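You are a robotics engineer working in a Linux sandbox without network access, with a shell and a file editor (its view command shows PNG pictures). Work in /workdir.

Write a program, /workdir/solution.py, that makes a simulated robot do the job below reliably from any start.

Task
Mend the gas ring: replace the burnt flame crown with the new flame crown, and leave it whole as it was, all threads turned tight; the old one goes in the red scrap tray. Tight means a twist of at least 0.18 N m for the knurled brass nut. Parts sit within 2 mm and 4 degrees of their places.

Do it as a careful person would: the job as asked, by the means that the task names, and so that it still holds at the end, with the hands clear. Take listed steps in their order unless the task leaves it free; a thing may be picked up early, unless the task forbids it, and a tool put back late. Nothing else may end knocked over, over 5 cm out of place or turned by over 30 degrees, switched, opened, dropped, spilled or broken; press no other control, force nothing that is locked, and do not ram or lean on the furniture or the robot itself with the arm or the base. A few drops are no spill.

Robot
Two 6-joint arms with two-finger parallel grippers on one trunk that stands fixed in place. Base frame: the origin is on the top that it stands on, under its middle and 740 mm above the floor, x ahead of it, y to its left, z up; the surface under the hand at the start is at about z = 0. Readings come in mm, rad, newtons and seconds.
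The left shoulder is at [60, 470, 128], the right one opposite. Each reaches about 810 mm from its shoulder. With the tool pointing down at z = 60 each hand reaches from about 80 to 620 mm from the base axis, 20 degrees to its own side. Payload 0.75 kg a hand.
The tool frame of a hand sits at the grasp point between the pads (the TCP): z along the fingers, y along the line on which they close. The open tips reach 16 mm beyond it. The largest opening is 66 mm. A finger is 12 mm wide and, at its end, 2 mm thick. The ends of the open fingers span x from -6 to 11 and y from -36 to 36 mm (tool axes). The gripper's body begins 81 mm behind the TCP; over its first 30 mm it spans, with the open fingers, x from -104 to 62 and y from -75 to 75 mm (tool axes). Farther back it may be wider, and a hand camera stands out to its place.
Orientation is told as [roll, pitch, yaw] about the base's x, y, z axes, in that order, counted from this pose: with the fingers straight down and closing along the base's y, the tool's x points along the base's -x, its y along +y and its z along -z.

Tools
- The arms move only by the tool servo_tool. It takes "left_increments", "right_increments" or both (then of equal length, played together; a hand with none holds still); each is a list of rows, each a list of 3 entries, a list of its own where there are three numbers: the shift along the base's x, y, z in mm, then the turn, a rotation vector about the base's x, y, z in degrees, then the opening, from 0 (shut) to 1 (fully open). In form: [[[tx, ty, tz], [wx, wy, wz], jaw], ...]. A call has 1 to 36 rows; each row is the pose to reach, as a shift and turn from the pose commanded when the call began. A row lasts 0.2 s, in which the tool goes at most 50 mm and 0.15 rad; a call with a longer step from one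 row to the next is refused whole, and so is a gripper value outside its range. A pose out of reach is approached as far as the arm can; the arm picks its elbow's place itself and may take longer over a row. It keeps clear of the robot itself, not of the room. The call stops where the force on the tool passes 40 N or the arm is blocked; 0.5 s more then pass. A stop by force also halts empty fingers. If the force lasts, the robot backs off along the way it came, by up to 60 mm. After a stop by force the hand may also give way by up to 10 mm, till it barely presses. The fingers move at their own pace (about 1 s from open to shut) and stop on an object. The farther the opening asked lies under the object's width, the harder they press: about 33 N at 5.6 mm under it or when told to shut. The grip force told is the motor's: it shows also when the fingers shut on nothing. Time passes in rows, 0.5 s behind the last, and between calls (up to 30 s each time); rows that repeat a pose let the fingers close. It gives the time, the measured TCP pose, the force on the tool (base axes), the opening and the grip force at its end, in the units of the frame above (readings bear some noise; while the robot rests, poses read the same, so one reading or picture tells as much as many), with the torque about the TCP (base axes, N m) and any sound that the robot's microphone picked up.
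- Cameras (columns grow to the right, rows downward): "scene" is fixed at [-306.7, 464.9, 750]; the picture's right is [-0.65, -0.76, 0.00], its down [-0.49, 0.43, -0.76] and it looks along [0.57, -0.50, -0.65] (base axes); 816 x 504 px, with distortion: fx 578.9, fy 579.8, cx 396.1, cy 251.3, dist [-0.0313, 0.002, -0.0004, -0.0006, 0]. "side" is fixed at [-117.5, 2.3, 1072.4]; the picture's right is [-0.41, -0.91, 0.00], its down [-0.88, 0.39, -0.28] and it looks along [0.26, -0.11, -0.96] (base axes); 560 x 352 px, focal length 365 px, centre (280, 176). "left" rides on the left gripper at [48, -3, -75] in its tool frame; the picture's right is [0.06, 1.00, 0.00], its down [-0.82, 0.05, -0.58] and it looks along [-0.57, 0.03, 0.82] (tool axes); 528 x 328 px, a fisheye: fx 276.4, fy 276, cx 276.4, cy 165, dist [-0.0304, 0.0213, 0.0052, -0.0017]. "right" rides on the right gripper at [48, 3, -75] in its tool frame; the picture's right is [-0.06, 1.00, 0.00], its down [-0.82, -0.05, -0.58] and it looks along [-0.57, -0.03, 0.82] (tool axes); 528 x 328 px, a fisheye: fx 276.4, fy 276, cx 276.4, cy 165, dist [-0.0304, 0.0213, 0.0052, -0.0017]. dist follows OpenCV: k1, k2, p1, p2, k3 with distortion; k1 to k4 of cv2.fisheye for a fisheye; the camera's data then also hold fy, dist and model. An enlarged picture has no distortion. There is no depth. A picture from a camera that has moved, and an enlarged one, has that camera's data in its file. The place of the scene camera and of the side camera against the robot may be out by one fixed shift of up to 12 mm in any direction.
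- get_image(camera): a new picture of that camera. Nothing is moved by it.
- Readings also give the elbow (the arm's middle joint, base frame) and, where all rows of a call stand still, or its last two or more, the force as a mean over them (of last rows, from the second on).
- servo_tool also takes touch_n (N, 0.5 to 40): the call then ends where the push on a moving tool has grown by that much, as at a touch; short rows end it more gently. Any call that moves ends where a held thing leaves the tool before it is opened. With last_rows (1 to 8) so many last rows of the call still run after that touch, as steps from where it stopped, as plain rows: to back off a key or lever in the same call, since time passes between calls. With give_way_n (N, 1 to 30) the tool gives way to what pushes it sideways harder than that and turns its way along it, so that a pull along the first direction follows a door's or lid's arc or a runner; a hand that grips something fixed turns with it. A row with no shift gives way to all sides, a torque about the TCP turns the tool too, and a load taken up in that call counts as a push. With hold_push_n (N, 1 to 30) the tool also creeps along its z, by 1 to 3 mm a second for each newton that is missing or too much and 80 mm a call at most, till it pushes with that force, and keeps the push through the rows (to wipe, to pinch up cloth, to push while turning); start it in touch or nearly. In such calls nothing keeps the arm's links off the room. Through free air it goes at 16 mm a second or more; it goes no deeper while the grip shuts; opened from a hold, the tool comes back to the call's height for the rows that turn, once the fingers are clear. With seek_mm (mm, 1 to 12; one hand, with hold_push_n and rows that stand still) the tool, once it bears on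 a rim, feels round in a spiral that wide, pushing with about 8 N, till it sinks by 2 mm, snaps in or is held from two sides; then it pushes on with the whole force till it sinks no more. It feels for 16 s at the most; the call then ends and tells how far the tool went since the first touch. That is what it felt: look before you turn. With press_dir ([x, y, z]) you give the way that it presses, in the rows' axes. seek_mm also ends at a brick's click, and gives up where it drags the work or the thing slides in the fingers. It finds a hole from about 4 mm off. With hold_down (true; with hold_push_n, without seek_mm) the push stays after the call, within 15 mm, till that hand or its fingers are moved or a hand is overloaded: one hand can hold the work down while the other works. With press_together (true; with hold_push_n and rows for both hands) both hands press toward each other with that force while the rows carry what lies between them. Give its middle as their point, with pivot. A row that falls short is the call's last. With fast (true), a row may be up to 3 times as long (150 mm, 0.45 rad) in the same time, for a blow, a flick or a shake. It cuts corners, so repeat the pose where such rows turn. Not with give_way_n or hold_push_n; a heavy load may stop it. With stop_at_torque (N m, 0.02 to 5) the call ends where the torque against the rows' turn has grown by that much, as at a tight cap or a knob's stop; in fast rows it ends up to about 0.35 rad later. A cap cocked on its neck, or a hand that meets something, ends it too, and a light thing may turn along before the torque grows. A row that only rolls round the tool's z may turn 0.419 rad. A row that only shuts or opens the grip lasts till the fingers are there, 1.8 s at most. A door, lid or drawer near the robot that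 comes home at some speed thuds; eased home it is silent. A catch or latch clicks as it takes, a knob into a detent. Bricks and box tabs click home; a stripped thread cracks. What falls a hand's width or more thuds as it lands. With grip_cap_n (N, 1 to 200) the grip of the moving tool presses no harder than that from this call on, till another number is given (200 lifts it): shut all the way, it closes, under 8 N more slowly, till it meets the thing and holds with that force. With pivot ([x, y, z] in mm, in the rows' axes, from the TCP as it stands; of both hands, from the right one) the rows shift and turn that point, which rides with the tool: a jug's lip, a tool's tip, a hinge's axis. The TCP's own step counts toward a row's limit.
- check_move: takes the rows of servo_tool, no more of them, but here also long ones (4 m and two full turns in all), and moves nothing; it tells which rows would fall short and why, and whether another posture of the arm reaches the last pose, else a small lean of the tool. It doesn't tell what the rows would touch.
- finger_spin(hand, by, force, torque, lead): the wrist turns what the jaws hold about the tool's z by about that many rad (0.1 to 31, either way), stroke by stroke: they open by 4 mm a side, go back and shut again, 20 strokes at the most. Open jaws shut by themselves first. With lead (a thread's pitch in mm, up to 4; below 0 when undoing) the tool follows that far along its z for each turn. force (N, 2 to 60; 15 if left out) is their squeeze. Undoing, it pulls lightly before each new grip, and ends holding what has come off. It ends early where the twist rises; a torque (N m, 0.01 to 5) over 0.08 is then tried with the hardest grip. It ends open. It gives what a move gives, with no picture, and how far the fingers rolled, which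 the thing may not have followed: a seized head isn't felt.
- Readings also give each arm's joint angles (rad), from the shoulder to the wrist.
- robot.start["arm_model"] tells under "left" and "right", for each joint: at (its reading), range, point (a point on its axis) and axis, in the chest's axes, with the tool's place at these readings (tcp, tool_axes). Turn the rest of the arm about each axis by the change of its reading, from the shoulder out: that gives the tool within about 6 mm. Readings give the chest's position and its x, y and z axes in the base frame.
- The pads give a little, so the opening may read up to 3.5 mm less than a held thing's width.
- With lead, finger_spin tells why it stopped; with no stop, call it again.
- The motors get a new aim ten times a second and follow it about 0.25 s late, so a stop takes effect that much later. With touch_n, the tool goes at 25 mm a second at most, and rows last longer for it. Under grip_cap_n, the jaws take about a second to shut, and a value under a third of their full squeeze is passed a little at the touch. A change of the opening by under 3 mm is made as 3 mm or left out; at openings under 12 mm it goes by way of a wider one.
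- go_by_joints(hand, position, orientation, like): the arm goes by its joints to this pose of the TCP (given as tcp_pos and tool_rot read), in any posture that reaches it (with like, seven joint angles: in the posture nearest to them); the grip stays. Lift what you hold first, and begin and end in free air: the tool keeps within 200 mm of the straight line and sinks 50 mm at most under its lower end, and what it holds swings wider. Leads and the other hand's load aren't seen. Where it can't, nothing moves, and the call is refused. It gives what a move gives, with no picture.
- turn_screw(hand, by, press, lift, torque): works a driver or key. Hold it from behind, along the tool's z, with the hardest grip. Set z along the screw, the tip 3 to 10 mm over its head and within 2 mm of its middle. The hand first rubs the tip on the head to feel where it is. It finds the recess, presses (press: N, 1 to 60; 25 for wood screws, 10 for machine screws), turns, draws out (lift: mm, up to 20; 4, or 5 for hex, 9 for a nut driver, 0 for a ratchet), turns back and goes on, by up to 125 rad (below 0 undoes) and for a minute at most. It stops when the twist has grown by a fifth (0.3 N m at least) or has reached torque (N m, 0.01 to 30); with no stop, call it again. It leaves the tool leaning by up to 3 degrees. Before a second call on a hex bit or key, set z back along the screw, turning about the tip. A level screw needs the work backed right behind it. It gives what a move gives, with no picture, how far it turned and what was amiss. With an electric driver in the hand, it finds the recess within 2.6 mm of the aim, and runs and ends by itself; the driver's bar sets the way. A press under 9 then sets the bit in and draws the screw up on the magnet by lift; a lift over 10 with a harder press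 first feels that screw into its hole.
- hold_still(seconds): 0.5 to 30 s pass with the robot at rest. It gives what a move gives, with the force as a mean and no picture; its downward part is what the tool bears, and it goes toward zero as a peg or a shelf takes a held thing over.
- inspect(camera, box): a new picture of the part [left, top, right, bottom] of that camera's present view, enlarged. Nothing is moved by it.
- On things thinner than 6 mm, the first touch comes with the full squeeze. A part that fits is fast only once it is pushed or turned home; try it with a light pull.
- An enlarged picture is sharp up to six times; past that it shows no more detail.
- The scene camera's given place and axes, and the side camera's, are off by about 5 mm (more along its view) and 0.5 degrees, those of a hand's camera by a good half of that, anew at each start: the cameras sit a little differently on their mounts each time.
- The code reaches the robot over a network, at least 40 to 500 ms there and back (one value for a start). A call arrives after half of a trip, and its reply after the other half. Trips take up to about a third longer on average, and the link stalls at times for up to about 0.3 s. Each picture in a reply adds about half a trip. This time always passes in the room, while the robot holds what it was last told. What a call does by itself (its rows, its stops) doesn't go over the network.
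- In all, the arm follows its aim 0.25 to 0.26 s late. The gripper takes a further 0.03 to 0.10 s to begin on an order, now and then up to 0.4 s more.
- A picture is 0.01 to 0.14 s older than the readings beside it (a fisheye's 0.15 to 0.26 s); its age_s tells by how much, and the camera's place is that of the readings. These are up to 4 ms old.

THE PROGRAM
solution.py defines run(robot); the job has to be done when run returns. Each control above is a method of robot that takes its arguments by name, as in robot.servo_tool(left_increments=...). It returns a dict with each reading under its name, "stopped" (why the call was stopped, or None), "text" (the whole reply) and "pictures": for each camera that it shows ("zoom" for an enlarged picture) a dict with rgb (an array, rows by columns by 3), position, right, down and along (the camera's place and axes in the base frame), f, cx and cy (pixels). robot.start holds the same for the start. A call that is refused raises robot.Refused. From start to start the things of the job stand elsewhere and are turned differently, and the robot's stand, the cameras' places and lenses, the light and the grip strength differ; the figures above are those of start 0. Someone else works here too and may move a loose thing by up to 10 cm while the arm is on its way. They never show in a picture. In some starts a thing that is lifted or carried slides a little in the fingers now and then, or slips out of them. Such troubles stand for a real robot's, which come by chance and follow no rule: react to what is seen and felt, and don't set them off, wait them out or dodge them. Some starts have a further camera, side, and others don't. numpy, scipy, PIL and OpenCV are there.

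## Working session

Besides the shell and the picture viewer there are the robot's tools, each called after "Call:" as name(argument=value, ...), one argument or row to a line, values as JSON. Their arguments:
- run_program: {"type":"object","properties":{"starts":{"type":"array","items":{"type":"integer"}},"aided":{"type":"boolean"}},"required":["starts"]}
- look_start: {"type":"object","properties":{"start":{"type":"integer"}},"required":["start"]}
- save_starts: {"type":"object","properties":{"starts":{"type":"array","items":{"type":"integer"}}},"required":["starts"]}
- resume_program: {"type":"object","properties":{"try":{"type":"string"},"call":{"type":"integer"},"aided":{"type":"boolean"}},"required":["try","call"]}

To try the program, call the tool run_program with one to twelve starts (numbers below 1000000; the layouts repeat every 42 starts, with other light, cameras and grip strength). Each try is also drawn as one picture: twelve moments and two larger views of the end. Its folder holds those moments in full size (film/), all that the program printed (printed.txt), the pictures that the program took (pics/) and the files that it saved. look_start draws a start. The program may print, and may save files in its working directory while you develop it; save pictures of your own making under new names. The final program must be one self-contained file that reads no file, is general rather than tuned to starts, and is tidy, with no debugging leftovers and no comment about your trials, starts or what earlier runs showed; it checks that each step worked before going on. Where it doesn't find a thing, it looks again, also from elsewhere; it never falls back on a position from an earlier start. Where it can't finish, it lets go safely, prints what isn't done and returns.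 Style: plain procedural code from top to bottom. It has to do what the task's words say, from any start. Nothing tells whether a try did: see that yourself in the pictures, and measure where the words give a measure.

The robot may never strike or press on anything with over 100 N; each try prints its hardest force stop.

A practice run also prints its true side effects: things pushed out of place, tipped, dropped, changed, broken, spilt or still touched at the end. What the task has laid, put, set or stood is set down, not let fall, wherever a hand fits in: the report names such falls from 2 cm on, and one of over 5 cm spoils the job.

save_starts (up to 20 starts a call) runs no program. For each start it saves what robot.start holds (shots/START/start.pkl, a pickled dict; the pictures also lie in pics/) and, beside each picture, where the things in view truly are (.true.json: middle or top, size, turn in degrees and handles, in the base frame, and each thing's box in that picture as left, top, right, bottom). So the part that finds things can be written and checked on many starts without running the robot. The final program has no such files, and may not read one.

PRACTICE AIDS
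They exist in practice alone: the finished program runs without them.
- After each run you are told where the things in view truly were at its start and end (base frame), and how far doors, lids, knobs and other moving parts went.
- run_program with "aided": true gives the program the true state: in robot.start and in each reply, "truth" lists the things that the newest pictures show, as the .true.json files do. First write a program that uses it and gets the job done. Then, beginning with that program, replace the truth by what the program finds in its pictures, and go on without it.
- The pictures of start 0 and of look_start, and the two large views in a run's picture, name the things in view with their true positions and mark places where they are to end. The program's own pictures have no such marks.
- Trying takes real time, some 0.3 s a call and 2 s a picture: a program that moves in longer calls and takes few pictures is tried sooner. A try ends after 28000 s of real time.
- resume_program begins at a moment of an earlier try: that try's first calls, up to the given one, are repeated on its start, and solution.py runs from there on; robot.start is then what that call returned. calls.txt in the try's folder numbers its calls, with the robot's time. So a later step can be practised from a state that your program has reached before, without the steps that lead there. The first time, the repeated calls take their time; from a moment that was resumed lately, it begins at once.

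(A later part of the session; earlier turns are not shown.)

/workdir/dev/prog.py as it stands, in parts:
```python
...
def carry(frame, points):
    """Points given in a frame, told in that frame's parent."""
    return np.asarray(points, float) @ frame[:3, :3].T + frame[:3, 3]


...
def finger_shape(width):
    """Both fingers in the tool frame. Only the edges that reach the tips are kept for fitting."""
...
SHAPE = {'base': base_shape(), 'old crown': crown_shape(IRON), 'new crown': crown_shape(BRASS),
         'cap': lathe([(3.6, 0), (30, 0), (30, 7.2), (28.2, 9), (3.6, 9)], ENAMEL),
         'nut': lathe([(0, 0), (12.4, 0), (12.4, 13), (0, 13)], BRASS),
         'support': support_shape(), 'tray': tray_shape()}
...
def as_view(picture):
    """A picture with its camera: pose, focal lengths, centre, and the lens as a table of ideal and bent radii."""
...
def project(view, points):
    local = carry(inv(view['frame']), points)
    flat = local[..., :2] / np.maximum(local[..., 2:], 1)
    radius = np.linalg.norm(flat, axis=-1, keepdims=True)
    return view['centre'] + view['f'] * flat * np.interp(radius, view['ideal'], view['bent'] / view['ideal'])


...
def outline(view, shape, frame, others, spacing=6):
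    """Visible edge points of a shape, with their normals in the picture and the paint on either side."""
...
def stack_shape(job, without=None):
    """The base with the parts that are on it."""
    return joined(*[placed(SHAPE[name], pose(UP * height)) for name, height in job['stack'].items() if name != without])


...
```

```bash
cd /workdir; cat dev/p4.py
```

```text
# ---------------------------------------------------------------- moving the arms

DOWN = np.diag([-1.0, 1, -1, 1])
UP = np.array([0.0, 0, 1])
TIP = 16
HAND_LENGTH = 200
CARRY_HEIGHT = 135
FULL_OPENING = 66


def require(condition, trouble):
    if not condition:
        raise RuntimeError(trouble)


def polar(job, hand, frame):
    """Distance (mm) and bearing (degrees) of a pose from the arm's upright axis."""
    x, y = frame[:2, 3] - job['shoulder'][hand][:2]
    return np.hypot(x, y), np.degrees(np.arctan2(y, x))


def tool_pose(job, hand):
    """The tool's reading, corrected by what the hand's camera has shown of its height and tilt."""
    frame = pose(job['reading'][hand + '_tcp_pos'])
    frame[:3, :3] = Rotation.from_euler('xyz', job['reading'][hand + '_tool_rot']).as_matrix()
    swing = pose(turn=(0, 0, polar(job, hand, frame)[1]))
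    return moved(frame @ DOWN, carry(swing, job['trim'][hand]).ravel())


def at_height(frame, height):
    return moved(frame, (0, 0, height - frame[2, 3]))


def servo(job, hand, steps, **stops):
    """Play a list of gap() steps, each counted from the present command, and let the arm come to rest."""
    rows = [[[float(x) for x in step[:3]], [float(x) for x in step[3:]], job['jaw'][hand]] for step in steps]
    job['reading'] = job['robot'].servo_tool(**{hand + '_increments': rows + rows[-1:] * 2}, **stops)
    job['roll axis'][hand] = carry(pose(turn=rows[-1][1]), job['roll axis'][hand])
    require(not job['held'][hand] or grips(job, hand, job['held'][hand]), 'it slipped out of the fingers')
    require(stops or not job['reading']['stopped'], job['reading']['stopped'])


def grips(job, hand, name):
    return -4 < job['reading'][hand + '_width'] - WIDTH[name] < 3


def push(job, hand):
    """The upward force on the tool (N), with the joints' friction in it."""
    return job['reading'].get(hand + '_mean force', job['reading'][hand + '_wrist_force'])[2]


def set_jaw(job, hand, width):
    job['jaw'][hand] = min(width / FULL_OPENING, 1.0)
    servo(job, hand, np.zeros((1, 6)))


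def glide(job, hand, target):
    """One move to the target, on an arc round the arm's axis and without winding the wrist up."""
    start = tool_pose(job, hand)
    ends = []
    for frame in (start, target):
        distance, bearing = polar(job, hand, frame)
        ends.append(np.r_[distance, bearing, frame[2, 3], gap(DOWN, pose(turn=(0, 0, -bearing)) @ frame)[3:]])
    change = ends[1] - ends[0]
    length = np.linalg.norm(change[:3] * [1, np.radians(max(ends[0][0], ends[1][0])), 1])
    count = int(max(length / 25, (abs(change[1]) + np.linalg.norm(change[3:])) / 8)) + 1
    path = [pose(job['shoulder'][hand] * [1, 1, 0], (0, 0, p[1])) @ pose((p[0], 0, p[2]), p[3:]) @ DOWN
            for p in np.linspace(*ends, count + 1)]
    for k in range(0, count, 30):
        servo(job, hand, [gap(path[k], frame) for frame in path[k + 1:k + 31]])


def swing(job, hand, shift):
    """A small shift made by wrist and shoulder alone, which stick far less than waist and elbow."""
    tool = tool_pose(job, hand)
    arm = (tool[:3, 3] - job['shoulder'][hand]) * [1, 1, 0]
    lift = np.dot(shift, tool[:3, 2]) / tool[2, 2] * UP
    turn = np.cross(tool[:3, 2], shift - lift) / HAND_LENGTH + np.cross(arm, lift) / (arm @ arm)
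    return np.r_[shift, np.degrees(turn)]


def settle(job, hand, target, within):
    """Take up the joints' give and friction till the tool reads within so many mm of the target."""
    for tries in range(24):
        error = gap(tool_pose(job, hand), target)
        allowed = within * max(tries / 10, 1)
        high = abs(error[2]) > allowed + 0.7
        require(abs(push(job, hand)) < 14, 'the hand met something')
        if np.abs(error[:3]).max() > allowed + 2.5 or np.linalg.norm(error[3:]) > 0.8 + allowed / 2:
            glide(job, hand, target)
        elif high or np.hypot(*error[:2]) > allowed:
            servo(job, hand, [swing(job, hand, np.r_[error[:2], high * (error[2] + 0.5 * np.sign(error[2]))])])
        else:
            return
    require(False, 'the hand did not get to its place')


def travel(job, hand, target):
    """Rise, cross above everything on the table, and come down to the target."""
    start = tool_pose(job, hand)
    if start[2, 3] < CARRY_HEIGHT - 10:
        settle(job, hand, at_height(start, CARRY_HEIGHT), 5)
    glide(job, hand, at_height(target, max(target[2, 3], CARRY_HEIGHT)))
    settle(job, hand, target, 5)


def aimed(job, hand, point, roll=0, lean=0):
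    """The tool with its fingertips at a point, rolled from the arm's own bearing and leaning away from its camera."""
    yaw = polar(job, hand, pose(point))[1] + roll
    return pose(point, (0, 0, yaw)) @ pose(turn=(0, -lean, 0)) @ DOWN @ pose((0, 0, -TIP))


def strain(job, hand, tool):
    """By how many mm the wrist would be too far out or too close in, at this pose or above it."""
    wrist = carry(at_height(tool, CARRY_HEIGHT), (0, 0, -HAND_LENGTH)) - job['shoulder'][hand]
    return max(np.linalg.norm(wrist) - 580, 150 - np.hypot(*wrist[:2]), 0)


def park(job, hand):
    x, y, _ = job['shoulder'][hand]
    travel(job, hand, aimed(job, hand, (x + 200, y - 110 * np.sign(y), 250)))

# ---------------------------------------------------------------- looking

CLOSE_BOX = [176, 0, 376, 200]


def take_view(job, camera, box=None):
    robot = job['robot']
    reply = robot.inspect(camera=camera, box=box) if box else robot.get_image(camera=camera)
    view = as_view(reply['pictures']['zoom' if box else camera])
    if camera in job['mount']:
        view['frame'] = tool_pose(job, camera) @ job['mount'][camera]
    return view


def find_mount(job, hand):
    """Work out where the camera sits on the hand from how it sees the fingers."""
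    view = take_view(job, hand, [126, 0, 426, 300])
    view['frame'] = inv(tool_pose(job, hand)) @ view['frame']
    view['rgb'] = np.repeat(view['rgb'].max(2, keepdims=True), 3, 2)
    fingers = finger_shape(job['reading'][hand + '_width'])
    frame, share, _ = max((fit([view], fingers, np.eye(4), [], [4, 4, 4, 0.3, 0.3, 0.3], (24, 12, 6, 4), pose((x, y, 2)))
                           for x in (-6, 0, 6) for y in (-3, 3)), key=lambda result: result[1])
    job['mount'][hand] = inv(frame) @ view['frame']


def stack_shape(job, without=None):
    """The base with the parts that are on it."""
    return joined(*[placed(SHAPE[name], pose(UP * height)) for name, height in job['stack'].items() if name != without])


def trim_arm(job, hand, frame, height):
    """A thing that stands upright at a known height shows the arm's error. Returns the correction of what was seen."""
    before = tool_pose(job, hand)
    tilt = np.degrees(np.cross(frame[:3, 2], (0, 0, 1)))
    rise = height - (moved(before, np.r_[0, 0, 0, tilt]) @ inv(before) @ frame)[2, 3]
    job['trim'][hand] += carry(pose(turn=(0, 0, -polar(job, hand, before)[1])), [(0, 0, rise), tilt])
    return tool_pose(job, hand) @ inv(before)


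def observe(job, hand, name, radius=0):
    """Look with a hand's camera at a thing, and at what the hand holds."""
    views = [take_view(job, hand), take_view(job, hand, CLOSE_BOX)]
    tool = tool_pose(job, hand)
    others = [(finger_shape(job['reading'][hand + '_width']), tool)]
    held = job['held'][hand]
    if held:
        frame, share, _ = fit(views, SHAPE[held], tool @ job['grip'][hand], others, [2, 2, 2, 2, 2, 2])
        require(share > 0.35, f'the {held} is not seen in the hand')
        job['grip'][hand] = inv(tool) @ frame
        others.append((SHAPE[held], frame))
    if name is None:
        return
    body = 'base' if name in job['stack'] else name
    shape = stack_shape(job) if body == 'base' else SHAPE[name]
    guess = job['pose'][body]
    starts = [guess] + (sweep(views[0], shape, guess, others, radius, (-5, 0, 5), 2) if radius else [])
    frame, share, _ = max((fit(views, shape, start, others, [10, 10, 10, 3, 3, 5], (20, 10, 6, 4)) for start in starts),
                          key=lambda result: result[1])
    require(share > 0.35, f'the {body} is not seen')
    found = {part: frame @ pose(UP * height) for part, height in job['stack'].items()} if body == 'base' else {name: frame}
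    if name != body:
        found[name] = fit(views, SHAPE[name], found[name], others + [(stack_shape(job, name), frame)],
                          [0.1, 0.1, 3, 0.01, 0.01, 2] if name == 'nut' else [1, 1, 0.01, 0.01, 0.01, 2], (12, 6, 4))[0]
        job['stack'][name] = (inv(frame) @ found[name])[2, 3]
    correction = trim_arm(job, hand, frame, 0)
    job['pose'].update({key: correction @ value for key, value in found.items()})

# ---------------------------------------------------------------- picking and placing

def yaw_of(frame):
    return np.degrees(np.arctan2(frame[1, 0], frame[0, 0]))


def roll_of(job, hand, tool):
    return (yaw_of(tool @ DOWN) - polar(job, hand, tool)[1] + 180) % 360 - 180


def easiest(job, hand, tools):
    return min(tools, key=lambda tool: abs(roll_of(job, hand, tool)) + 10 * strain(job, hand, tool))


def grip_pose(job, hand, name, lean=0):
    """Where the tool has to be to take a thing."""
    frame = job['pose'][name]
    if name == 'support':
        return easiest(job, hand, [frame @ pose(turn=(0, 0, angle)) @ pose((33, 0, 36)) @ DOWN for angle in QUARTERS])
    tips = frame[:3, 3] + UP * (2.5 + lean / 15)
    if name == 'nut':
        return aimed(job, hand, tips)
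    return easiest(job, hand, [aimed(job, hand, tips, roll, lean) @ pose((-2, 0, 0)) for roll in range(-120, 121, 30)])


def reach_round(job, hand, name, lean=0):
    """Bring the open fingers round a thing, looking again on the way down."""
    job['jaw'][hand] = 1.0
    travel(job, hand, at_height(grip_pose(job, hand, name, lean), CARRY_HEIGHT))
    observe(job, hand, name, 60)
    settle(job, hand, moved(grip_pose(job, hand, name, lean), (0, 0, 26)), 2)
    observe(job, hand, name)
    job['jaw'][hand] = min((WIDTH[name] + 14) / FULL_OPENING, 1.0)
    settle(job, hand, moved(grip_pose(job, hand, name, lean), (0, 0, 14)), 1)
    glide(job, hand, moved(grip_pose(job, hand, name, lean), (0, 0, 5)))
    settle(job, hand, grip_pose(job, hand, name, lean), 0.7)
    observe(job, hand, name)
    settle(job, hand, grip_pose(job, hand, name, lean), 0.7)


def take_hold(job, hand, name):
    set_jaw(job, hand, 0)
    require(grips(job, hand, name), 'the fingers did not close on it')
    job['held'][hand] = name
    job['grip'][hand] = inv(tool_pose(job, hand)) @ job['pose'][name]


def lift(job, hand):
    start = tool_pose(job, hand)
    for _ in range(14):
        error = gap(tool_pose(job, hand), start)
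        if error[2] < -20:
            break
        servo(job, hand, [np.r_[5 * UP, 0, 0, 0] + swing(job, hand, error[:3] * [0.7, 0.7, 0])])
        require(push(job, hand) > -14, 'it does not come off')
    job['stack'].pop(job['held'][hand], None)
    settle(job, hand, at_height(start, CARRY_HEIGHT), 4)


def pick(job, hand, name, lean=0):
    reach_round(job, hand, name, lean)
    on_ring = name in job['stack']
    take_hold(job, hand, name)
    lift(job, hand)
    observe(job, hand, 'base' if on_ring else None)


def sink(job, hand, target, free):
    """Lower the tool in short steps, steering while it is over `free` mm above the target, till it bears on something."""
    start = max(job['reading'][hand + '_wrist_force'][2], 1.5)
    for _ in range(30):
        error = gap(tool_pose(job, hand), target)
        steer = swing(job, hand, error[:3] * [0.8, 0.8, 0]) * (-error[2] > free)
        servo(job, hand, [np.r_[-2.5 * UP, 0, 0, 0] + steer])
        if job['reading'][hand + '_wrist_force'][2] > start + 5:
            break
    return tool_pose(job, hand)[2, 3] - target[2, 3]


def let_go(job, hand):
    name = job['held'][hand]
    job['pose'][name] = tool_pose(job, hand) @ job['grip'][hand]
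    servo(job, hand, [[0, 0, 4, 0, 0, 0]])
    job['held'][hand] = None
    set_jaw(job, hand, WIDTH[name] + 14)


def withdraw(job, hand):
    settle(job, hand, moved(tool_pose(job, hand), (0, 0, 35)), 4)
    set_jaw(job, hand, FULL_OPENING)


def carry_pose(job, hand, frame, turns):
    """The easiest tool pose that has the held thing at a pose, but for one of these turns about the upright."""
    return easiest(job, hand, [frame @ pose(turn=(0, 0, turn)) @ inv(job['grip'][hand]) for turn in turns])


def set_down(job, hand, position):
    name = job['held'][hand]
    travel(job, hand, moved(carry_pose(job, hand, pose(position), range(0, 360, 15)), (0, 0, 40)))
    observe(job, hand, None)
    target = carry_pose(job, hand, pose(position), range(0, 360, 15))
    settle(job, hand, moved(target, (0, 0, 10)), 3)
    sink(job, hand, target, 99)
    let_go(job, hand)
    withdraw(job, hand)
    if name != 'old crown':
        observe(job, hand, name, 20)


def seat_pose(job, hand):
    """The tool pose that has the held part in its place on the base."""
    name = job['held'][hand]
    seat = job['pose']['base'] @ pose((0, 0, SEAT[name]))
    return carry_pose(job, hand, seat, range(0, 360, 90 if name == 'support' else 15))


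def put_on(job, hand):
    name = job['held'][hand]
    entry = {'support': 6, 'new crown': 10, 'cap': 21, 'nut': 12}[name]
    travel(job, hand, at_height(seat_pose(job, hand), CARRY_HEIGHT))
    observe(job, hand, 'base', 40)
    settle(job, hand, moved(seat_pose(job, hand), (0, 0, entry + 14)), 1.5)
    observe(job, hand, 'base')
    settle(job, hand, moved(seat_pose(job, hand), (0, 0, entry + 5)), 0.8)
    observe(job, hand, 'base')
    settle(job, hand, moved(seat_pose(job, hand), (0, 0, entry + 3)), 0.4)
    sink(job, hand, seat_pose(job, hand), entry - 2)
    observe(job, hand, 'base')


def roll_wrist(job, hand, angle, rise=0, pace=22, **options):
    """Turn the last joint alone; a positive angle is anticlockwise from above."""
    axis = job['roll axis'][hand]
    servo(job, hand, np.linspace(0, np.r_[0, 0, rise, axis * angle], int(abs(angle) / pace) + 2)[1:], **options)


def find_roll_axis(job, hand):
    """The sagging tool isn't where it is commanded: learn the commanded axis from how free rolls wobble."""
    job['roll axis'][hand] = -tool_pose(job, hand)[:3, 2]
    for roll, gain in ((150, 1), (0, 1), (-150, 0.5)):
        before = tool_pose(job, hand)
        roll_wrist(job, hand, roll - roll_of(job, hand, before))
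        turn = (tool_pose(job, hand) @ inv(before))[:3, :3] - np.eye(3)
        job['roll axis'][hand] = unit(job['roll axis'][hand] - gain * np.linalg.pinv(turn, 0.1) @ turn @ tool_pose(job, hand)[:3, 2])


def round_nut(job, hand):
    """Centre the open fingers on the nut at the wrist's present roll."""
    roll = roll_of(job, hand, tool_pose(job, hand))
    settle(job, hand, aimed(job, hand, job['pose']['nut'][:3, 3] + 3.5 * UP, roll), 0.9)


def unscrew(job, hand):
    travel(job, hand, at_height(grip_pose(job, hand, 'nut'), CARRY_HEIGHT))
    observe(job, hand, 'nut', 60)
    settle(job, hand, at_height(grip_pose(job, hand, 'nut'), 125), 2)
    find_roll_axis(job, hand)
    set_jaw(job, hand, 38)
    settle(job, hand, aimed(job, hand, job['pose']['nut'][:3, 3] + 20 * UP, -150), 2)
    for _ in range(14):
        observe(job, hand, 'nut')
        round_nut(job, hand)
        take_hold(job, hand, 'nut')
        roll_wrist(job, hand, 300, 0.8)
        if job['stack']['nut'] > 74.6:
            break
        job['held'][hand] = None
        set_jaw(job, hand, 38)
        roll_wrist(job, hand, -300)
    lift(job, hand)
    observe(job, hand, 'base')


def screw_on(job, hand):
    pass


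def free_spot(job, hand, name):
    size = {'base': 115, 'tray': 82, 'support': 75}
    blocks = [(frame[:2, 3], size.get(key, 30)) for key, frame in job['pose'].items() if key != name]
    blocks += [(carry(job['pose']['base'], (140, 0, 0))[:2], 35), (np.zeros(2), 70), (job['shoulder'][hand][:2], 130)]
    spots = np.mgrid[60:331:10, -440:441:10].reshape(2, -1).T
    room = np.min([np.linalg.norm(spots - centre, axis=1) - radius for centre, radius in blocks], 0)
    reach = np.linalg.norm(spots - job['shoulder'][hand][:2], axis=1)
    cost = np.linalg.norm(spots - job['pose']['base'][:2, 3], axis=1) + 20 * np.maximum(size.get(name, 35) + 30 - room, 0) + 20 * np.maximum(reach - 480, 0)
    return np.r_[spots[cost.argmin()], 0]


def choose_arm(job, name, goal):
    """The hand, and the least lean, with which a thing can be taken and brought to its goal."""
    hand = min(HANDS, key=lambda side: max(polar(job, side, job['pose'][key])[0] for key in (name, goal)))
    far = max((job['pose'][key] for key in (name, goal)), key=lambda frame: polar(job, hand, frame)[0])
    return hand, min((0, 10, 20, 30, 40), key=lambda lean: lean + 5 * strain(job, hand, aimed(job, hand, far[:3, 3], 0, lean)))


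def use(job, hand):
    if job['busy'] not in (None, hand):
        park(job, job['busy'])
    job['busy'] = hand


def mend(job):
    for hand in HANDS:
        park(job, hand)
        find_mount(job, hand)
    worker = choose_arm(job, 'base', 'base')[0]
    use(job, worker)
    pick(job, worker, 'support')
    set_down(job, worker, free_spot(job, worker, 'support'))
    unscrew(job, worker)
    set_down(job, worker, free_spot(job, worker, 'nut'))
    pick(job, worker, 'cap')
    set_down(job, worker, free_spot(job, worker, 'cap'))
    hand, lean = choose_arm(job, 'old crown', 'tray')
    use(job, hand)
    pick(job, hand, 'old crown', lean)
    travel(job, hand, at_height(carry_pose(job, hand, job['pose']['tray'], range(0, 360, 15)), CARRY_HEIGHT))
    observe(job, hand, 'tray', 60)
    set_down(job, hand, job['pose']['tray'][:3, 3] + 4 * UP)
    for name in ('new crown', 'cap', 'nut'):
        hand, lean = choose_arm(job, name, 'base')
        use(job, hand)
        pick(job, hand, name, lean)
        put_on(job, hand)
        let_go(job, hand)
        job['stack'][name] = SEAT[name] + 6 * (name == 'nut')
        withdraw(job, hand)
        observe(job, hand, name)


HANDS = ('left', 'right')


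def run(robot):
    chest = np.array(robot.start['chest position'])
    job = {'robot': robot, 'reading': robot.start, 'mount': {}, 'pose': {}, 'grip': {}, 'busy': None,
           'shoulder': {hand: chest + robot.start['arm_model'][hand]['point'][1] for hand in HANDS},
           'trim': {hand: np.zeros((2, 3)) for hand in HANDS}, 'roll axis': dict.fromkeys(HANDS, UP),
           'jaw': dict.fromkeys(HANDS, 1.0), 'held': dict.fromkeys(HANDS),
           'stack': {name: height for name, height in SEAT.items() if name != 'new crown'}}
    mend(job)
```

```bash
cd /workdir; cat dev/debug.py dev/build.sh dev/sum.sh dev/mkresume.py dev/ed.py dev/mont.py dev/steps.py
```

```text
# ======== debug wrapper
import pickle, traceback, copy, time
np.set_printoptions(precision=2, suppress=True, linewidth=200)
_NAMES = {'pan support': 'support', 'new flame crown': 'new crown', 'burnt flame crown': 'old crown', 'enamel burner cap': 'cap',
          'knurled brass nut': 'nut', 'red scrap tray': 'tray', 'cast iron gas ring': 'ring', 'leaflet': 'leaflet'}
_D = {'log': [], 'n': 0, 'job': None, 'truth': {}, 'depth': 0, 'out': open('trace.txt', 'w'), 'views': 0}
def _say(*a): print('%4d' % _D['n'], ' ' * _D['depth'], *a, file=_D['out'], flush=True)
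def _state(job): return copy.deepcopy({k: v for k, v in job.items() if k not in ('robot', 'reading', 'bare')})
def _note(r):
    for t in r.get('truth') or []:
        if t['name'] in _NAMES and 'centre' in t:
            v = (t['centre'][:2], t['foot_top_z'], t['yaw'], t['tilt'])
            if _D['truth'].get(_NAMES[t['name']]) != v: _say('   TRUE', _NAMES[t['name']], v)
            _D['truth'][_NAMES[t['name']]] = v
class _Spy:
    def __init__(s, robot): s._r = robot; s.start = robot.start; s.Refused = robot.Refused
    def __getattr__(s, k):
        def f(**a):
            r = getattr(s._r, k)(**a); _D['n'] += 1; _note(r)
            _D['log'].append(('call', _D['n'], k, a, {x: y for x, y in r.items() if x not in ('pictures', 'truth')}))
            if r.get('stopped'): _say('STOPPED', k, r['stopped'])
            for l in r['text'].split('\n'):
                if 'sound' in l.lower() or 'heard' in l.lower(): _say('SOUND', l[:200])
            if k == 'finger_spin': _say('SPIN', a, [l for l in r['text'].split('\n') if not l.startswith(('left_', 'right_', 'chest'))])
            for p in (r.get('pictures') or {}).values():
                q = dict(p); q['rgb'] = cv2.imencode('.jpg', p['rgb'], [cv2.IMWRITE_JPEG_QUALITY, 97, cv2.IMWRITE_JPEG_SAMPLING_FACTOR, 0x111111])[1]; _D['pic'] = q
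            return r
        return f
def _short(x):
    if isinstance(x, np.ndarray): return str(np.round(x[:3, 3] if x.shape == (4, 4) else x, 1)) if x.size <= 16 else '..'
    if isinstance(x, (list, tuple)): return '[' + ','.join(_short(y) for y in x[:6]) + ']'
    return '' if isinstance(x, dict) else ('%.2f' % x if isinstance(x, float) else str(x))
def _trace(name):
    if name not in globals(): return
    inner = globals()[name]
    def outer(*a, **k):
        _say(name, *[_short(x) for x in a]); _D['depth'] += 1
        _D['log'].append(('enter', _D['n'], name, [_short(x) for x in a], _state(_D['job'])))
        try: r = inner(*a, **k)
        finally: _D['depth'] -= 1
        if r is not None: _say('=', name, _short(r))
        return r
    globals()[name] = outer
_take_view = take_view
def take_view(job, camera, box=None):
    v = _take_view(job, camera, box); v['id'] = _D['n']
    _D['log'].append(('view', _D['n'], camera, _D['pic'], v['frame'].copy(), _state(job), dict(_D['truth']),
                      {h: (tool_pose(job, h), job['reading'][h + '_width']) for h in ('left', 'right')}))
    return v
def _which(shape):
    for k, s in SHAPE.items():
        if s is shape: return k
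    return 'fingers' if shape['paint'][0] == FINGER else 'stack'
_fit = fit
def fit(views, shape, guess, others, *a, **k):
    r = _fit(views, shape, guess, others, *a, **k); w = _which(shape); up = pose((0, 0, 70 if w == 'stack' else 0))
    _say('  fit', w, 'q %.2f n %d' % r[1:3], 'at', (r[0] @ up)[:3, 3], 'yaw %.1f' % yaw_of(r[0]), 'moved', gap(guess @ up, r[0] @ up))
    _D['log'].append(('fit', _D['n'], w, [v.get('id') for v in views], guess, r, [(_which(s), f) for s, f in others], dict(_D['job']['stack'])))
    return r
_trim_arm = trim_arm
def trim_arm(job, hand, *a):
    r = _trim_arm(job, hand, *a); _say('  trim', job['trim'][hand].ravel()[2:5]); return r
_settle = settle
def settle(job, hand, target, within, *a, **k):
    n = _D['n']; r = _settle(job, hand, target, within, *a, **k)
    _say('settle', _short(target), within, 'calls', _D['n'] - n, 'left', gap(tool_pose(job, hand), target), 'F', np.array(job['reading'][hand + '_wrist_force']))
    return r
_set_jaw = set_jaw
def set_jaw(job, hand, width, *a, **k):
    t = tool_pose(job, hand); r = _set_jaw(job, hand, width, *a, **k)
    _say('jaw', width, '->', job['reading'][hand + '_width'], job['reading'][hand + '_grasp_force'], 'shift', gap(t, tool_pose(job, hand))); return r
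for _n in 'park find_mount observe reach_round pick sink let_go set_down put_on search free_spot unscrew screw_on lift seated survey spot transfer'.split(): _trace(_n)
_mend = mend
def mend(job):
    _D['job'] = job; _note(job['reading'])
    if SEED_TRUTH:
        for k, n in (('base', 'support'), ('new crown', 'new crown'), ('tray', 'tray')):
            if n in _D['truth']: job['pose'][k] = pose(_D['truth'][n][0] + [0], (0, 0, _D['truth'][n][2]))
        job['pose']['support'] = job['pose']['base'] @ pose((0, 0, 56))
    return (globals().get('script') or _mend)(job)
_run = run
def run(robot):
    _D['log'].append(('start', 0, {x: y for x, y in robot.start.items() if x != 'pictures'}))
    try: _run(_Spy(robot))
    except Exception: print(traceback.format_exc().strip().split('\n')[-1]); _say(traceback.format_exc())
    finally: pickle.dump(_D['log'], open('log.pkl', 'wb')); print('calls', _D['n'], 'cpu %.0f' % time.process_time())
SEED_TRUTH = True
#!/bin/bash
cd /workdir; cat dev/p1.py dev/p2.py dev/p3.py dev/p4.py > dev/prog.py
cat dev/prog.py "$@" > solution.py; python3 -c "
import ast;ast.parse(open('solution.py').read())"; wc -l dev/prog.py
python3 dev/lint.py dev/prog.py
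#!/bin/bash
# outline of each run of a batch
for d in runs/$1*; do echo "== $d: $(grep -E '^ *[0-9]+  [a-z]|STOP|SOUND|= sink|Error' $d/trace.txt | grep -v 'park\|find_mount\|free_spot\|observe\|let_go' | cut -c1-90 | head -${2:-40} | tr '\n' ';' | tr -s ' ')"; done
import sys,pickle,base64
L=pickle.load(open(sys.argv[1]+'/log.pkl','rb')); n=int(sys.argv[2])
S=[e for e in L if e[0]=='enter' and e[1]>=n][0]
print('# state at',S[1],S[2],file=sys.stderr)
print("def restore(job):\n    import base64; job.update(pickle.loads(base64.b64decode(%r)))\nSEED_TRUTH=False\n"%base64.b64encode(pickle.dumps(S[4])))
print("_AM=%r"%L[0][2].get('arm_model'))
print("_run2=run\ndef run(robot):\n    robot.start.setdefault('arm_model',_AM)\n    if 'left_tcp_pos' not in robot.start: robot.start.update({k:v for k,v in robot.hold_still(seconds=0.5).items()})\n    _run2(robot)\n")
class Ed:
    def __init__(s,p): s.p=p; s.s=open(p).read()
    def swap(e,name,new):
        s=e.s; i=s.index('\ndef '+name+'(')+1
        import re
        m=re.search(r'\n\n+(?=[^\s])',s[i:]); j=i+m.start() if m else len(s)
        e.s=s[:i]+new.strip('\n')+s[j:] if new else s[:i]+s[j:].lstrip('\n')
        if not e.s.endswith('\n'): e.s+='\n'
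    def rep(e,a,b,n=1):
        assert e.s.count(a)>=1,('missing',a)
        assert n==0 or e.s.count(a)==n,('count',e.s.count(a),a)
        e.s=e.s.replace(a,b)
    def save(e): open(e.p,'w').write(e.s)
import sys, cv2, numpy as np
out=sys.argv[1]; cols=int(sys.argv[2]); sc=float(sys.argv[3]); fs=sys.argv[4:]
ims=[cv2.imread(f) for f in fs]
ims=[cv2.resize(i,None,fx=sc,fy=sc,interpolation=cv2.INTER_AREA if sc<1 else cv2.INTER_CUBIC) for i in ims]
h=max(i.shape[0] for i in ims); w=max(i.shape[1] for i in ims)
rows=(len(ims)+cols-1)//cols
M=np.zeros((rows*h,cols*w,3),np.uint8)
for k,(i,f) in enumerate(zip(ims,fs)):
    r,c=divmod(k,cols); M[r*h:r*h+i.shape[0],c*w:c*w+i.shape[1]]=i
    cv2.putText(M,f[-34:],(c*w+3,r*h+12),cv2.FONT_HERSHEY_SIMPLEX,0.4,(0,255,255),1)
cv2.imwrite(out,M)
import sys,pickle; sys.path.insert(0,'dev')
from prog import *
np.set_printoptions(precision=1,suppress=True,linewidth=220,formatter={'float':lambda x:'%5.1f'%x})
L=pickle.load(open(sys.argv[1]+'/log.pkl','rb')); h=sys.argv[2]; a,b=int(sys.argv[3]),int(sys.argv[4])
M=L[0][2]['arm_model'][h] if 'arm_model' in L[0][2] else None
def T(r):
    f=pose(r[h+'_tcp_pos']); f[:3,:3]=Rotation.from_euler('xyz',r[h+'_tool_rot']).as_matrix(); return f
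def jac(r):
    F=pose((0,0,128)); cols=[]
    for j in (0,1,3,4,5,6):
        ax=np.array(M['axis'][j]); p=np.array(M['point'][j]); w=F[:3,:3]@ax
        cols.append(np.r_[np.radians(np.cross(w,r[h+'_tcp_pos']-carry(F,p))),w])
        F=F@pose(p,ax*np.degrees(r[h+'_joint angles'][j]-M['at'][j]))@pose(-p)
    return np.transpose(cols)
last=L[0][2]
for e in L:
    if e[0]=='call' and h+'_tcp_pos' in e[4]:
        r=e[4]
        if a<=e[1]<=b:
            rows=e[3].get(h+'_increments'); c=np.r_[rows[-1][0],rows[-1][1]] if rows else np.zeros(6); m=gap(T(last),T(r)); J=jac(r)
            if len(sys.argv)>5: print(e[1],'%.1f'%(r['time_s']-last['time_s']),'cmd',10*np.linalg.solve(J,c),'mov',10*np.linalg.solve(J,m))
            else: print(e[1],'%.1f'%(r['time_s']-last['time_s']),len(rows or []),'cmd',c,'mov',m,'F',np.array(r[h+'_wrist_force']),r[h+'_width'])
        last=r
```

```bash
cd /workdir; ls runs; ls runs/017*; tail -45 runs/017*16*/trace.txt | cut -c1-200
```

```text
003_start1
004_start0
005_start0
005_start6
006_start6
007_start6
008_start18
008_start5
008_start8
009_start11
009_start12
009_start14
009_start17
009_start20
009_start24
009_start5
009_start7
010_start0
010_start3
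010_start9
011_start0
012_start0
013_start0
014_start0
015_start0
016_start0
016_start29
016_start3
017_start0
017_start16
017_start29
017_start3
runs/017_start0:
calls.txt
film
film.png
log.pkl
pics
printed.txt
solution.py
trace.txt

runs/017_start16:
calls.txt
film
film.png
log.pkl
pics
printed.txt
solution.py
trace.txt

runs/017_start29:
calls.txt
film
film.png
log.pkl
pics
printed.txt
solution.py
trace.txt

runs/017_start3:
calls.txt
film
film.png
log.pkl
pics
printed.txt
solution.py
trace.txt
 259       TRUE old crown ([310.0, 4.0], [65.0, 80.0], -135.0, 1)
 260       TRUE old crown ([310.0, 3.0], [68.0, 83.0], -135.0, 1)
 261       TRUE old crown ([309.0, 4.0], [46.0, 60.0], -132.0, 0)
 261    STOPPED servo_tool stopped in row 4 (right hand): the held thing left the tool; the commanded pose is now the measured one
 261  Traceback (most recent call last):
  File "solution.py", line 824, in run
    try: _run(_Spy(robot))
         ~~~~^^^^^^^^^^^^^
  File "solution.py", line 739, in run
    mend(job)
    ~~~~^^^^^
  File "solution.py", line 820, in mend
    return (globals().get('script') or _mend)(job)
           ~~~~~~~~~~~~~~~~~~~~~~~~~~~~~~~~~~^^^^^
  File "solution.py", line 714, in mend
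    pick(job, hand, 'old crown', lean)
    ~~~~^^^^^^^^^^^^^^^^^^^^^^^^^^^^^^
  File "solution.py", line 779, in outer
    try: r = inner(*a, **k)
             ~~~~~^^^^^^^^^
  File "solution.py", line 561, in pick
    lift(job, hand)
    ~~~~^^^^^^^^^^^
  File "solution.py", line 779, in outer
    try: r = inner(*a, **k)
             ~~~~~^^^^^^^^^
  File "solution.py", line 554, in lift
    settle(job, hand, at_height(start, CARRY_HEIGHT), 4)
    ~~~~~~^^^^^^^^^^^^^^^^^^^^^^^^^^^^^^^^^^^^^^^^^^^^^^
  File "solution.py", line 805, in settle
    n = _D['n']; r = _settle(job, hand, target, within, *a, **k)
                     ~~~~~~~^^^^^^^^^^^^^^^^^^^^^^^^^^^^^^^^^^^^
  File "solution.py", line 398, in settle
    glide(job, hand, target)
    ~~~~~^^^^^^^^^^^^^^^^^^^
  File "solution.py", line 378, in glide
    servo(job, hand, [gap(path[k], frame) for frame in path[k + 1:k + 31]])
    ~~~~~^^^^^^^^^^^^^^^^^^^^^^^^^^^^^^^^^^^^^^^^^^^^^^^^^^^^^^^^^^^^^^^^^^
  File "solution.py", line 347, in servo
    require(not job['held'][hand] or grips(job, hand, job['held'][hand]), 'it slipped out of the fingers')
    ~~~~~~~^^^^^^^^^^^^^^^^^^^^^^^^^^^^^^^^^^^^^^^^^^^^^^^^^^^^^^^^^^^^^^^^^^^^^^^^^^^^^^^^^^^^^^^^^^^^^^^
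  File "solution.py", line 321, in require
    raise RuntimeError(trouble)
RuntimeError: it slipped out of the fingers
```

```bash
cd /workdir; awk '$1>=232' runs/017_start16/trace.txt | head -50 | cut -c1-190; python3 dev/steps.py runs/017_start16 right 248 261; cat runs/017_start16/printed.txt | tail -20
```

```text
 232   settle [138.2 189.5  54.3] 4 calls 2 left [-0.3   1.7  -1.7   1.39  0.36  0.07] F [ 0.  -1.9 -1. ]
 233   jaw 66 -> 65.9 0.1 shift [ 0.1 -0.2  0.3 -0.  -0.   0. ]
 233   observe  left cap 20
 235      fit cap q 0.91 n 234 at [137.7  189.58   1.4 ] yaw -150.3 moved [-0.31  0.92  0.06  0.31  0.32 -0.14]
 235      fit cap q 0.92 n 234 at [137.7  189.57   1.38] yaw -155.4 moved [-0.32  0.21  0.05  0.22  0.38 -0.2 ]
 235      fit cap q 0.91 n 234 at [137.7  189.57   1.39] yaw -145.1 moved [0.39 0.21 0.05 0.26 0.39 0.07]
 235      trim [ 1.86 -1.39 -0.93]
 235  park  left
 236   settle [138.6 187.6 135. ] 5 calls 1 left [-0.5   0.6   2.44 -0.2   0.07 -0.23] F [ 0.6  0.3 -1.6]
 237   settle [259.9 359.9 266. ] 5 calls 0 left [ 0.5   3.3  -3.36 -0.21  0.07  0.59] F [ 0.2 -0.5 -2.4]
 237  pick  right old crown 0
 237   reach_round  right old crown 0
 239    settle [311.6   4.3 135. ] 5 calls 1 left [-0.31 -0.59 -0.1  -0.01 -0.38  0.06] F [-3.4 -8.8 -2.3]
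 239    observe  right old crown 60
 241       fit stack q 0.87 n 895 at [309.82   6.53  67.58] yaw -136.5 moved [-0.84  3.99 -2.42  0.63 -0.71 -3.52]
 241       fit stack q 0.87 n 895 at [309.81   6.53  67.58] yaw -136.5 moved [-0.84  0.25 -2.42  0.6  -0.74  1.48]
 241       fit stack q 0.87 n 896 at [309.82   6.53  67.58] yaw -136.5 moved [-0.83  0.26 -2.42  0.63 -0.71 -3.52]
 241       fit old crown q 0.79 n 101 at [310.13   6.8   43.58] yaw -136.6 moved [ 0.    0.01 -0.   -0.    0.   -0.1 ]
 241       trim [2.4  0.36 0.88]
 243    settle [309.9   7.6  90.5] 2 calls 2 left [-0.81  1.09  1.7   0.49 -0.34  0.27] F [ 0.8 -0.5  0.4]
 243    observe  right old crown
 245       fit stack q 0.81 n 858 at [309.41   5.67  70.33] yaw -136.5 moved [ 0.45 -0.14  0.33 -0.11  0.05  0.01]
 245       fit old crown q 0.77 n 171 at [309.38   5.61  46.33] yaw -136.6 moved [-0.01 -0.01 -0.   -0.    0.   -0.02]
 245       trim [2.07 0.37 0.77]
 246    settle [310.3   7.5  78.5] 1 calls 1 left [ 0.84 -0.34 -1.28 -0.09 -0.1   0.16] F [2.  3.  1.1]
 251    settle [310.3   7.5  64.5] 0.7 calls 4 left [0.24 0.46 0.12 0.14 0.1  0.05] F [-3.1 -5.2 -0.6]
 251    observe  right old crown
 253       fit stack q 0.74 n 866 at [309.2    5.36  69.76] yaw -136.6 moved [-0.22 -0.34 -0.24 -0.12  0.03 -0.02]
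 253       fit old crown q 0.72 n 218 at [309.2    5.32  45.76] yaw -136.6 moved [ 0.    0.01 -0.   -0.    0.   -0.04]
 253       trim [2.32 0.4  0.64]
 253    settle [310.1   7.1  64.5] 0.7 calls 0 left [ 0.03  0.13 -0.12  0.02  0.13  0.05] F [-3.1 -5.2 -0.6]
 254      TRUE old crown ([310.0, 3.0], [46.0, 60.0], -135.0, 0)
 254   jaw 0 -> 54.0 32.9 shift [ 0.6   1.1   0.2   0.21 -0.23  0.4 ]
 254   lift  right
 255       TRUE old crown ([309.0, 3.0], [48.0, 62.0], -135.0, 0)
 256       TRUE old crown ([309.0, 3.0], [52.0, 67.0], -135.0, 0)
 257       TRUE old crown ([310.0, 3.0], [56.0, 70.0], -135.0, 1)
 258       TRUE old crown ([310.0, 3.0], [60.0, 75.0], -135.0, 1)
 259       TRUE old crown ([310.0, 4.0], [65.0, 80.0], -135.0, 1)
 260       TRUE old crown ([310.0, 3.0], [68.0, 83.0], -135.0, 1)
 261       TRUE old crown ([309.0, 4.0], [46.0, 60.0], -132.0, 0)
 261    STOPPED servo_tool stopped in row 4 (right hand): the held thing left the tool; the commanded pose is now the measured one
 261  Traceback (most recent call last):
  File "solution.py", line 824, in run
    try: _run(_Spy(robot))
         ~~~~^^^^^^^^^^^^^
  File "solution.py", line 739, in run
    mend(job)
    ~~~~^^^^^
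  File "solution.py", line 820, in mend
248 1.5 3 cmd [  0.5  -1.1  -9.3  -0.5   0.0   0.1] mov [ -0.8  -2.6  -9.6  -0.3   0.0  -0.0] F [  0.6   0.9   0.6] 65.9
249 1.6 3 cmd [  1.3   1.5   0.0   0.4  -0.4  -0.0] mov [  0.0  -0.4  -3.8  -0.4   0.1   0.1] F [ -0.7  -0.4   0.8] 65.9
250 1.4 3 cmd [  1.3   1.9   4.1   0.1  -0.0   0.0] mov [  0.7   1.1   3.9   0.0   0.0   0.0] F [ -3.8  -7.0  -0.7] 65.9
251 1.5 3 cmd [  0.6   0.8   0.0   0.2  -0.2   0.0] mov [  0.4   0.3   0.1  -0.0  -0.1  -0.0] F [ -3.1  -5.2  -0.6] 65.9
254 3.3 3 cmd [  0.0   0.0   0.0   0.0   0.0   0.0] mov [  0.6   1.1   0.2   0.2  -0.2   0.4] F [ -1.8  -2.9   1.7] 54.0
255 1.4 3 cmd [  0.0   0.0   5.0   0.0   0.0   0.0] mov [ -0.7  -0.5   1.6  -0.2   0.2   0.1] F [ -3.3  -6.4  -1.6] 54.0
256 1.4 3 cmd [  0.5   0.3   5.0   0.1  -0.1   0.0] mov [  0.2   0.7   4.8   0.1   0.1   0.0] F [ -3.4  -6.7  -2.0] 54.0
257 1.5 3 cmd [  0.3  -0.1   5.0  -0.0  -0.1  -0.0] mov [  0.4  -0.2   3.6  -0.4  -0.1   0.1] F [ -3.5  -6.2  -1.7] 54.0
258 1.4 3 cmd [  0.1   0.0   5.0  -0.0  -0.0   0.0] mov [  0.1   0.2   4.7   0.0   0.0   0.0] F [ -3.5  -5.2  -2.4] 54.0
259 1.5 3 cmd [  0.0  -0.1   5.0  -0.0   0.0  -0.0] mov [  0.2   0.6   4.6  -0.1   0.1   0.0] F [ -2.5  -5.6  -2.3] 54.0
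260 1.4 3 cmd [ -0.1  -0.6   5.0  -0.2   0.0  -0.0] mov [ -0.5  -0.5   2.8  -0.2   0.1  -0.0] F [ -1.5  -3.7  -3.4] 54.0
261 2.1 4 cmd [  0.3  -0.3  48.1   0.7  -0.4  -0.2] mov [  1.2   1.3  45.5   0.7  -0.6  -0.1] F [ -2.1  -3.8  -1.4] 0.0
RuntimeError: it slipped out of the fingers
calls 261 cpu 9
```

```bash
cd /workdir; ls runs/017_start16/pics | tail -12;  ls runs/017_start16/pics | wc -l; grep -n "jaw 0" runs/017*/trace.txt | tail -50 | cut -c1-140 | awk 'NR%1==0' | grep -v "> 2[345]\." 
```

```text
279_right.json
279_right.png
280_zoom.json
280_zoom.png
283_right.json
283_right.png
284_zoom.json
284_zoom.png
292_right.json
292_right.png
293_zoom.json
293_zoom.png
124
runs/017_start0/trace.txt:48:  21   jaw 0 -> 5.5 32.9 shift [-0.1   0.1  -0.1   0.06  0.16  0.06]
runs/017_start0/trace.txt:229: 198   jaw 0 -> 59.1 32.6 shift [-0.2  -1.1   0.4  -0.26  0.13  0.1 ]
runs/017_start0/trace.txt:293: 250   jaw 0 -> 54.9 32.7 shift [ 0.4  -0.5  -0.8  -0.15  0.08 -0.06]
runs/017_start16/trace.txt:49:  28   jaw 0 -> 5.8 33.0 shift [ 0.   0.  -0.1  0.   0.   0. ]
runs/017_start16/trace.txt:247: 208   jaw 0 -> 58.0 32.8 shift [-0.4   0.3  -0.2   0.1   0.06 -0.  ]
runs/017_start16/trace.txt:316: 254   jaw 0 -> 54.0 32.9 shift [ 0.6   1.1   0.2   0.21 -0.23  0.4 ]
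runs/017_start29/trace.txt:49:  27   jaw 0 -> 5.5 32.8 shift [ 0.3  -0.5   0.1  -0.14 -0.08  0.12]
runs/017_start29/trace.txt:272: 202   jaw 0 -> 57.7 32.6 shift [-0.1  -0.1  -0.3  -0.09  0.07  0.  ]
runs/017_start29/trace.txt:338: 244   jaw 0 -> 54.4 32.6 shift [ 0.   -0.5  -0.3  -0.07 -0.09  0.11]
runs/017_start3/trace.txt:48:  19   jaw 0 -> 5.7 32.6 shift [-0.2   0.2  -1.1   0.15 -0.06  0.  ]
runs/017_start3/trace.txt:228: 163   jaw 0 -> 59.1 33.4 shift [ 0.1   0.1   0.3  -0.14 -0.34 -0.  ]
runs/017_start3/trace.txt:295: 206   jaw 0 -> 53.5 32.5 shift [ 0.2  -0.4  -0.6  -0.11  0.04 -0.17]
```

```bash
cd /workdir; for s in 0 3 29; do ls runs/017_start$s/pics/*.png | tail -8 | tr '\n' ' '; echo; done; python3 dev/mont.py /tmp/m.png 3 0.75 $(for s in 0 3 29; do ls runs/017_start$s/pics/*zoom.png | tail -3; done); python3 -c "
import cv2; print(cv2.imread('/tmp/m.png').shape)"
```

```text
runs/017_start0/pics/283_right.png runs/017_start0/pics/284_zoom.png runs/017_start0/pics/295_right.png runs/017_start0/pics/296_zoom.png runs/017_start0/pics/299_right.png runs/017_start0/pics/300_zoom.png runs/017_start0/pics/303_right.png runs/017_start0/pics/304_zoom.png 
runs/017_start3/pics/241_right.png runs/017_start3/pics/242_zoom.png runs/017_start3/pics/255_right.png runs/017_start3/pics/256_zoom.png runs/017_start3/pics/261_right.png runs/017_start3/pics/262_zoom.png runs/017_start3/pics/265_right.png runs/017_start3/pics/266_zoom.png 
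runs/017_start29/pics/273_right.png runs/017_start29/pics/274_zoom.png runs/017_start29/pics/279_right.png runs/017_start29/pics/280_zoom.png runs/017_start29/pics/292_right.png runs/017_start29/pics/293_zoom.png runs/017_start29/pics/296_right.png runs/017_start29/pics/297_zoom.png 
(1188, 1188, 3)
```

View /tmp/m.png

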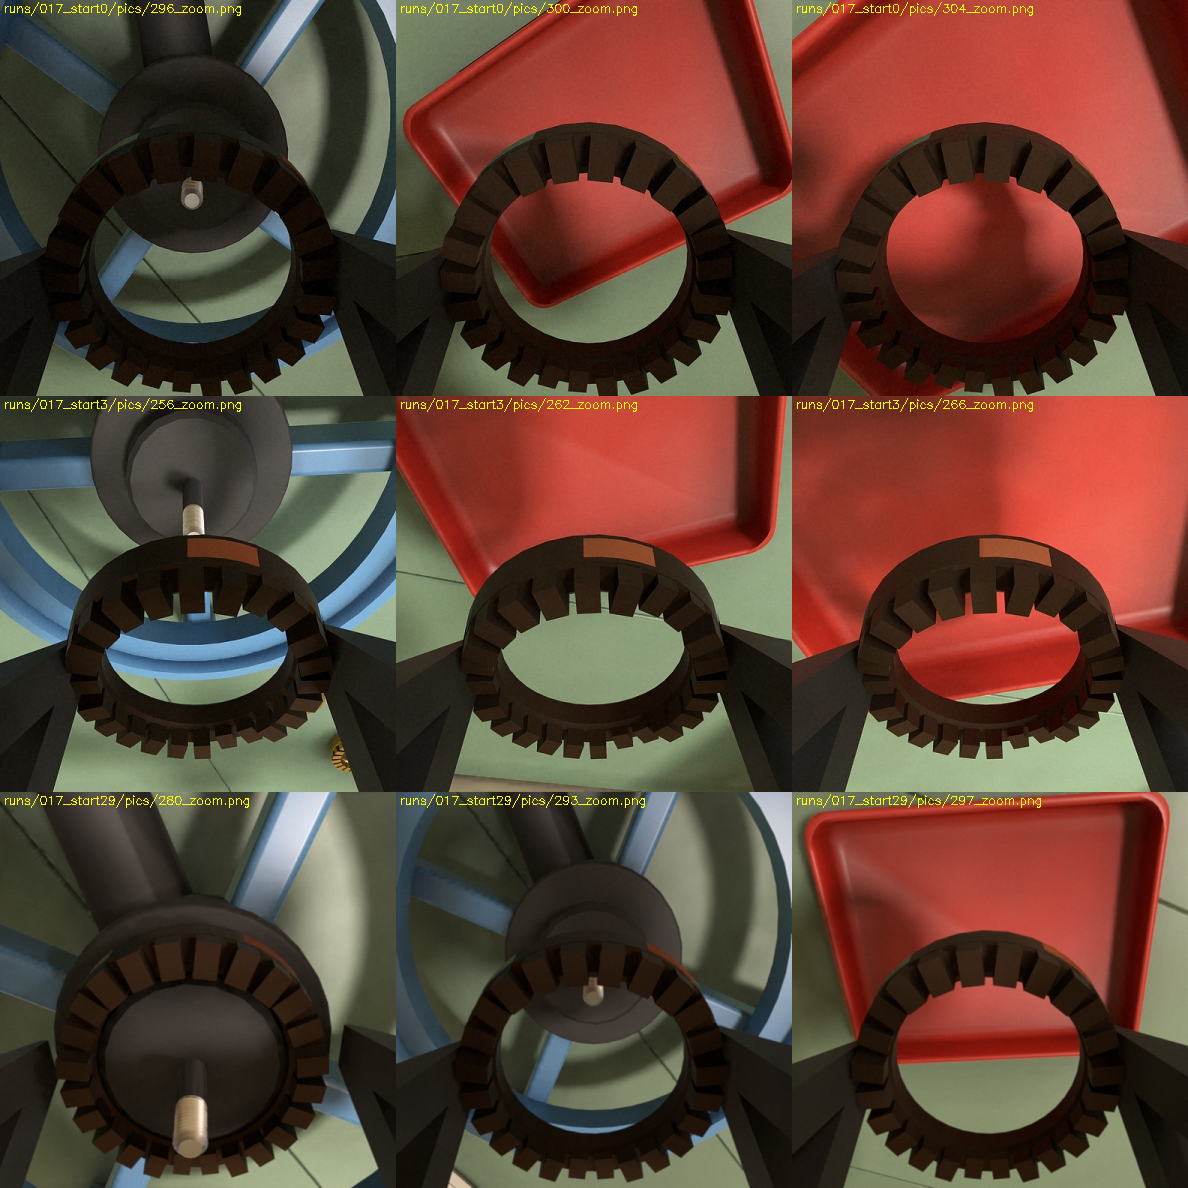

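```bash
cd /workdir; cat > dev/lg.py <<'EOF'
import sys,pickle; sys.path.insert(0,'/workdir/dev')
from prog import *
import prog
np.set_printoptions(precision=2,suppress=True,linewidth=200)
class Log:
    def __init__(s,run):
        s.L=pickle.load(open(run+'/log.pkl','rb')); s.V={e[1]:e for e in s.L if e[0]=='view'}; s.F=[e for e in s.L if e[0]=='fit']
    def view(s,n):
        e=s.V[n]; p=dict(e[3]); p['rgb']=cv2.imdecode(p['rgb'],1); v=as_view(p); v['frame']=e[4].copy(); v['raw']=p['rgb']; return v
    def shape(s,w,stack,n,fitted=None):
        if w=='stack': return stack_shape({'stack':stack},fitted)
        if w=='fingers': e=s.V[n]; return finger_shape(e[7][e[2]][1])
        return SHAPE[w]
    def draw(s,n,scale=1.5,only=None):
        v=s.view(n); im=cv2.resize(np.clip(255*(v['raw']/255.)**0.7,0,255).astype(np.uint8)[...,::-1],None,fx=scale,fy=scale,interpolation=cv2.INTER_CUBIC).copy()
        best={}
        for f in s.F:
            if n in f[3] and (f[2] not in best or f[5][1]>=best[f[2]][5][1]): best[f[2]]=f
        t=str(n)
        for k,(w,f) in enumerate(best.items()):
            if only and w not in only: continue
            others=[(s.shape(o,f[7],n,w),fr) for o,fr in f[6]]
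            pts,nrm,paint=outline(v,s.shape(w,f[7],n),f[5][0],others,5)
            for p in project(v,carry(f[5][0],pts)): cv2.circle(im,tuple(int(x) for x in np.rint(((p+.5)*scale-.5)*8)),7,[(0,255,255),(255,0,255),(0,255,0),(0,0,255)][k%4],-1,cv2.LINE_AA,3)
            t+=' %s %.2f'%(w,f[5][1])
        cv2.putText(im,t,(4,16),0,0.5,(255,255,255),1,cv2.LINE_AA)
        return im
def montage(ims,cols,out='/tmp/m.png'):
    h=max(i.shape[0] for i in ims); w=max(i.shape[1] for i in ims); M=np.zeros((h*((len(ims)+cols-1)//cols),w*cols,3),np.uint8)
    for k,i in enumerate(ims): r,c=divmod(k,cols); M[r*h:r*h+i.shape[0],c*w:c*w+i.shape[1]]=i
    cv2.imwrite(out,M)
if __name__=='__main__':
    # lg.py scale cols run:n,n,n run:n ...
    ims=[]
    for a in sys.argv[3:]:
        r,ns=a.split(':'); g=Log('runs/'+r)
        ims+=[g.draw(int(n),float(sys.argv[1])) for n in ns.split(',')]
    montage(ims,int(sys.argv[2]))
EOF
export OPENBLAS_NUM_THREADS=1; for s in 0 3 29; do grep -A3 "observe" runs/017_start$s/trace.txt | grep "observe" | tail -14 | awk '{printf "%s:%s%s ",$1+2,$4,$5}'; echo; done
```

```text
161:cap60 165:cap 186:cap 208:base 212:None 225:cap20 229:oldcrown 233:oldcrown 249:oldcrown 260:base 264:tray60 268:None 2: 2:478,in 
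145:cap60 149:cap 162:cap 172:base 176:None 189:cap20 195:oldcrown 200:oldcrown 205:oldcrown 218:base 223:tray60 227:None 2: 2:478,in 
177:nut20 182:cap60 186:cap 201:cap 213:base 217:None 229:cap20 233:oldcrown 237:oldcrown 243:oldcrown 255:base 259:tray60 2:60) 2:478,in 
```

```bash
cd /workdir; export OPENBLAS_NUM_THREADS=1; python3 dev/lg.py 1.0 3 017_start0:186,208,225,233 017_start3:172,189,205,218 017_start29:243
```

```text
(no output)
```

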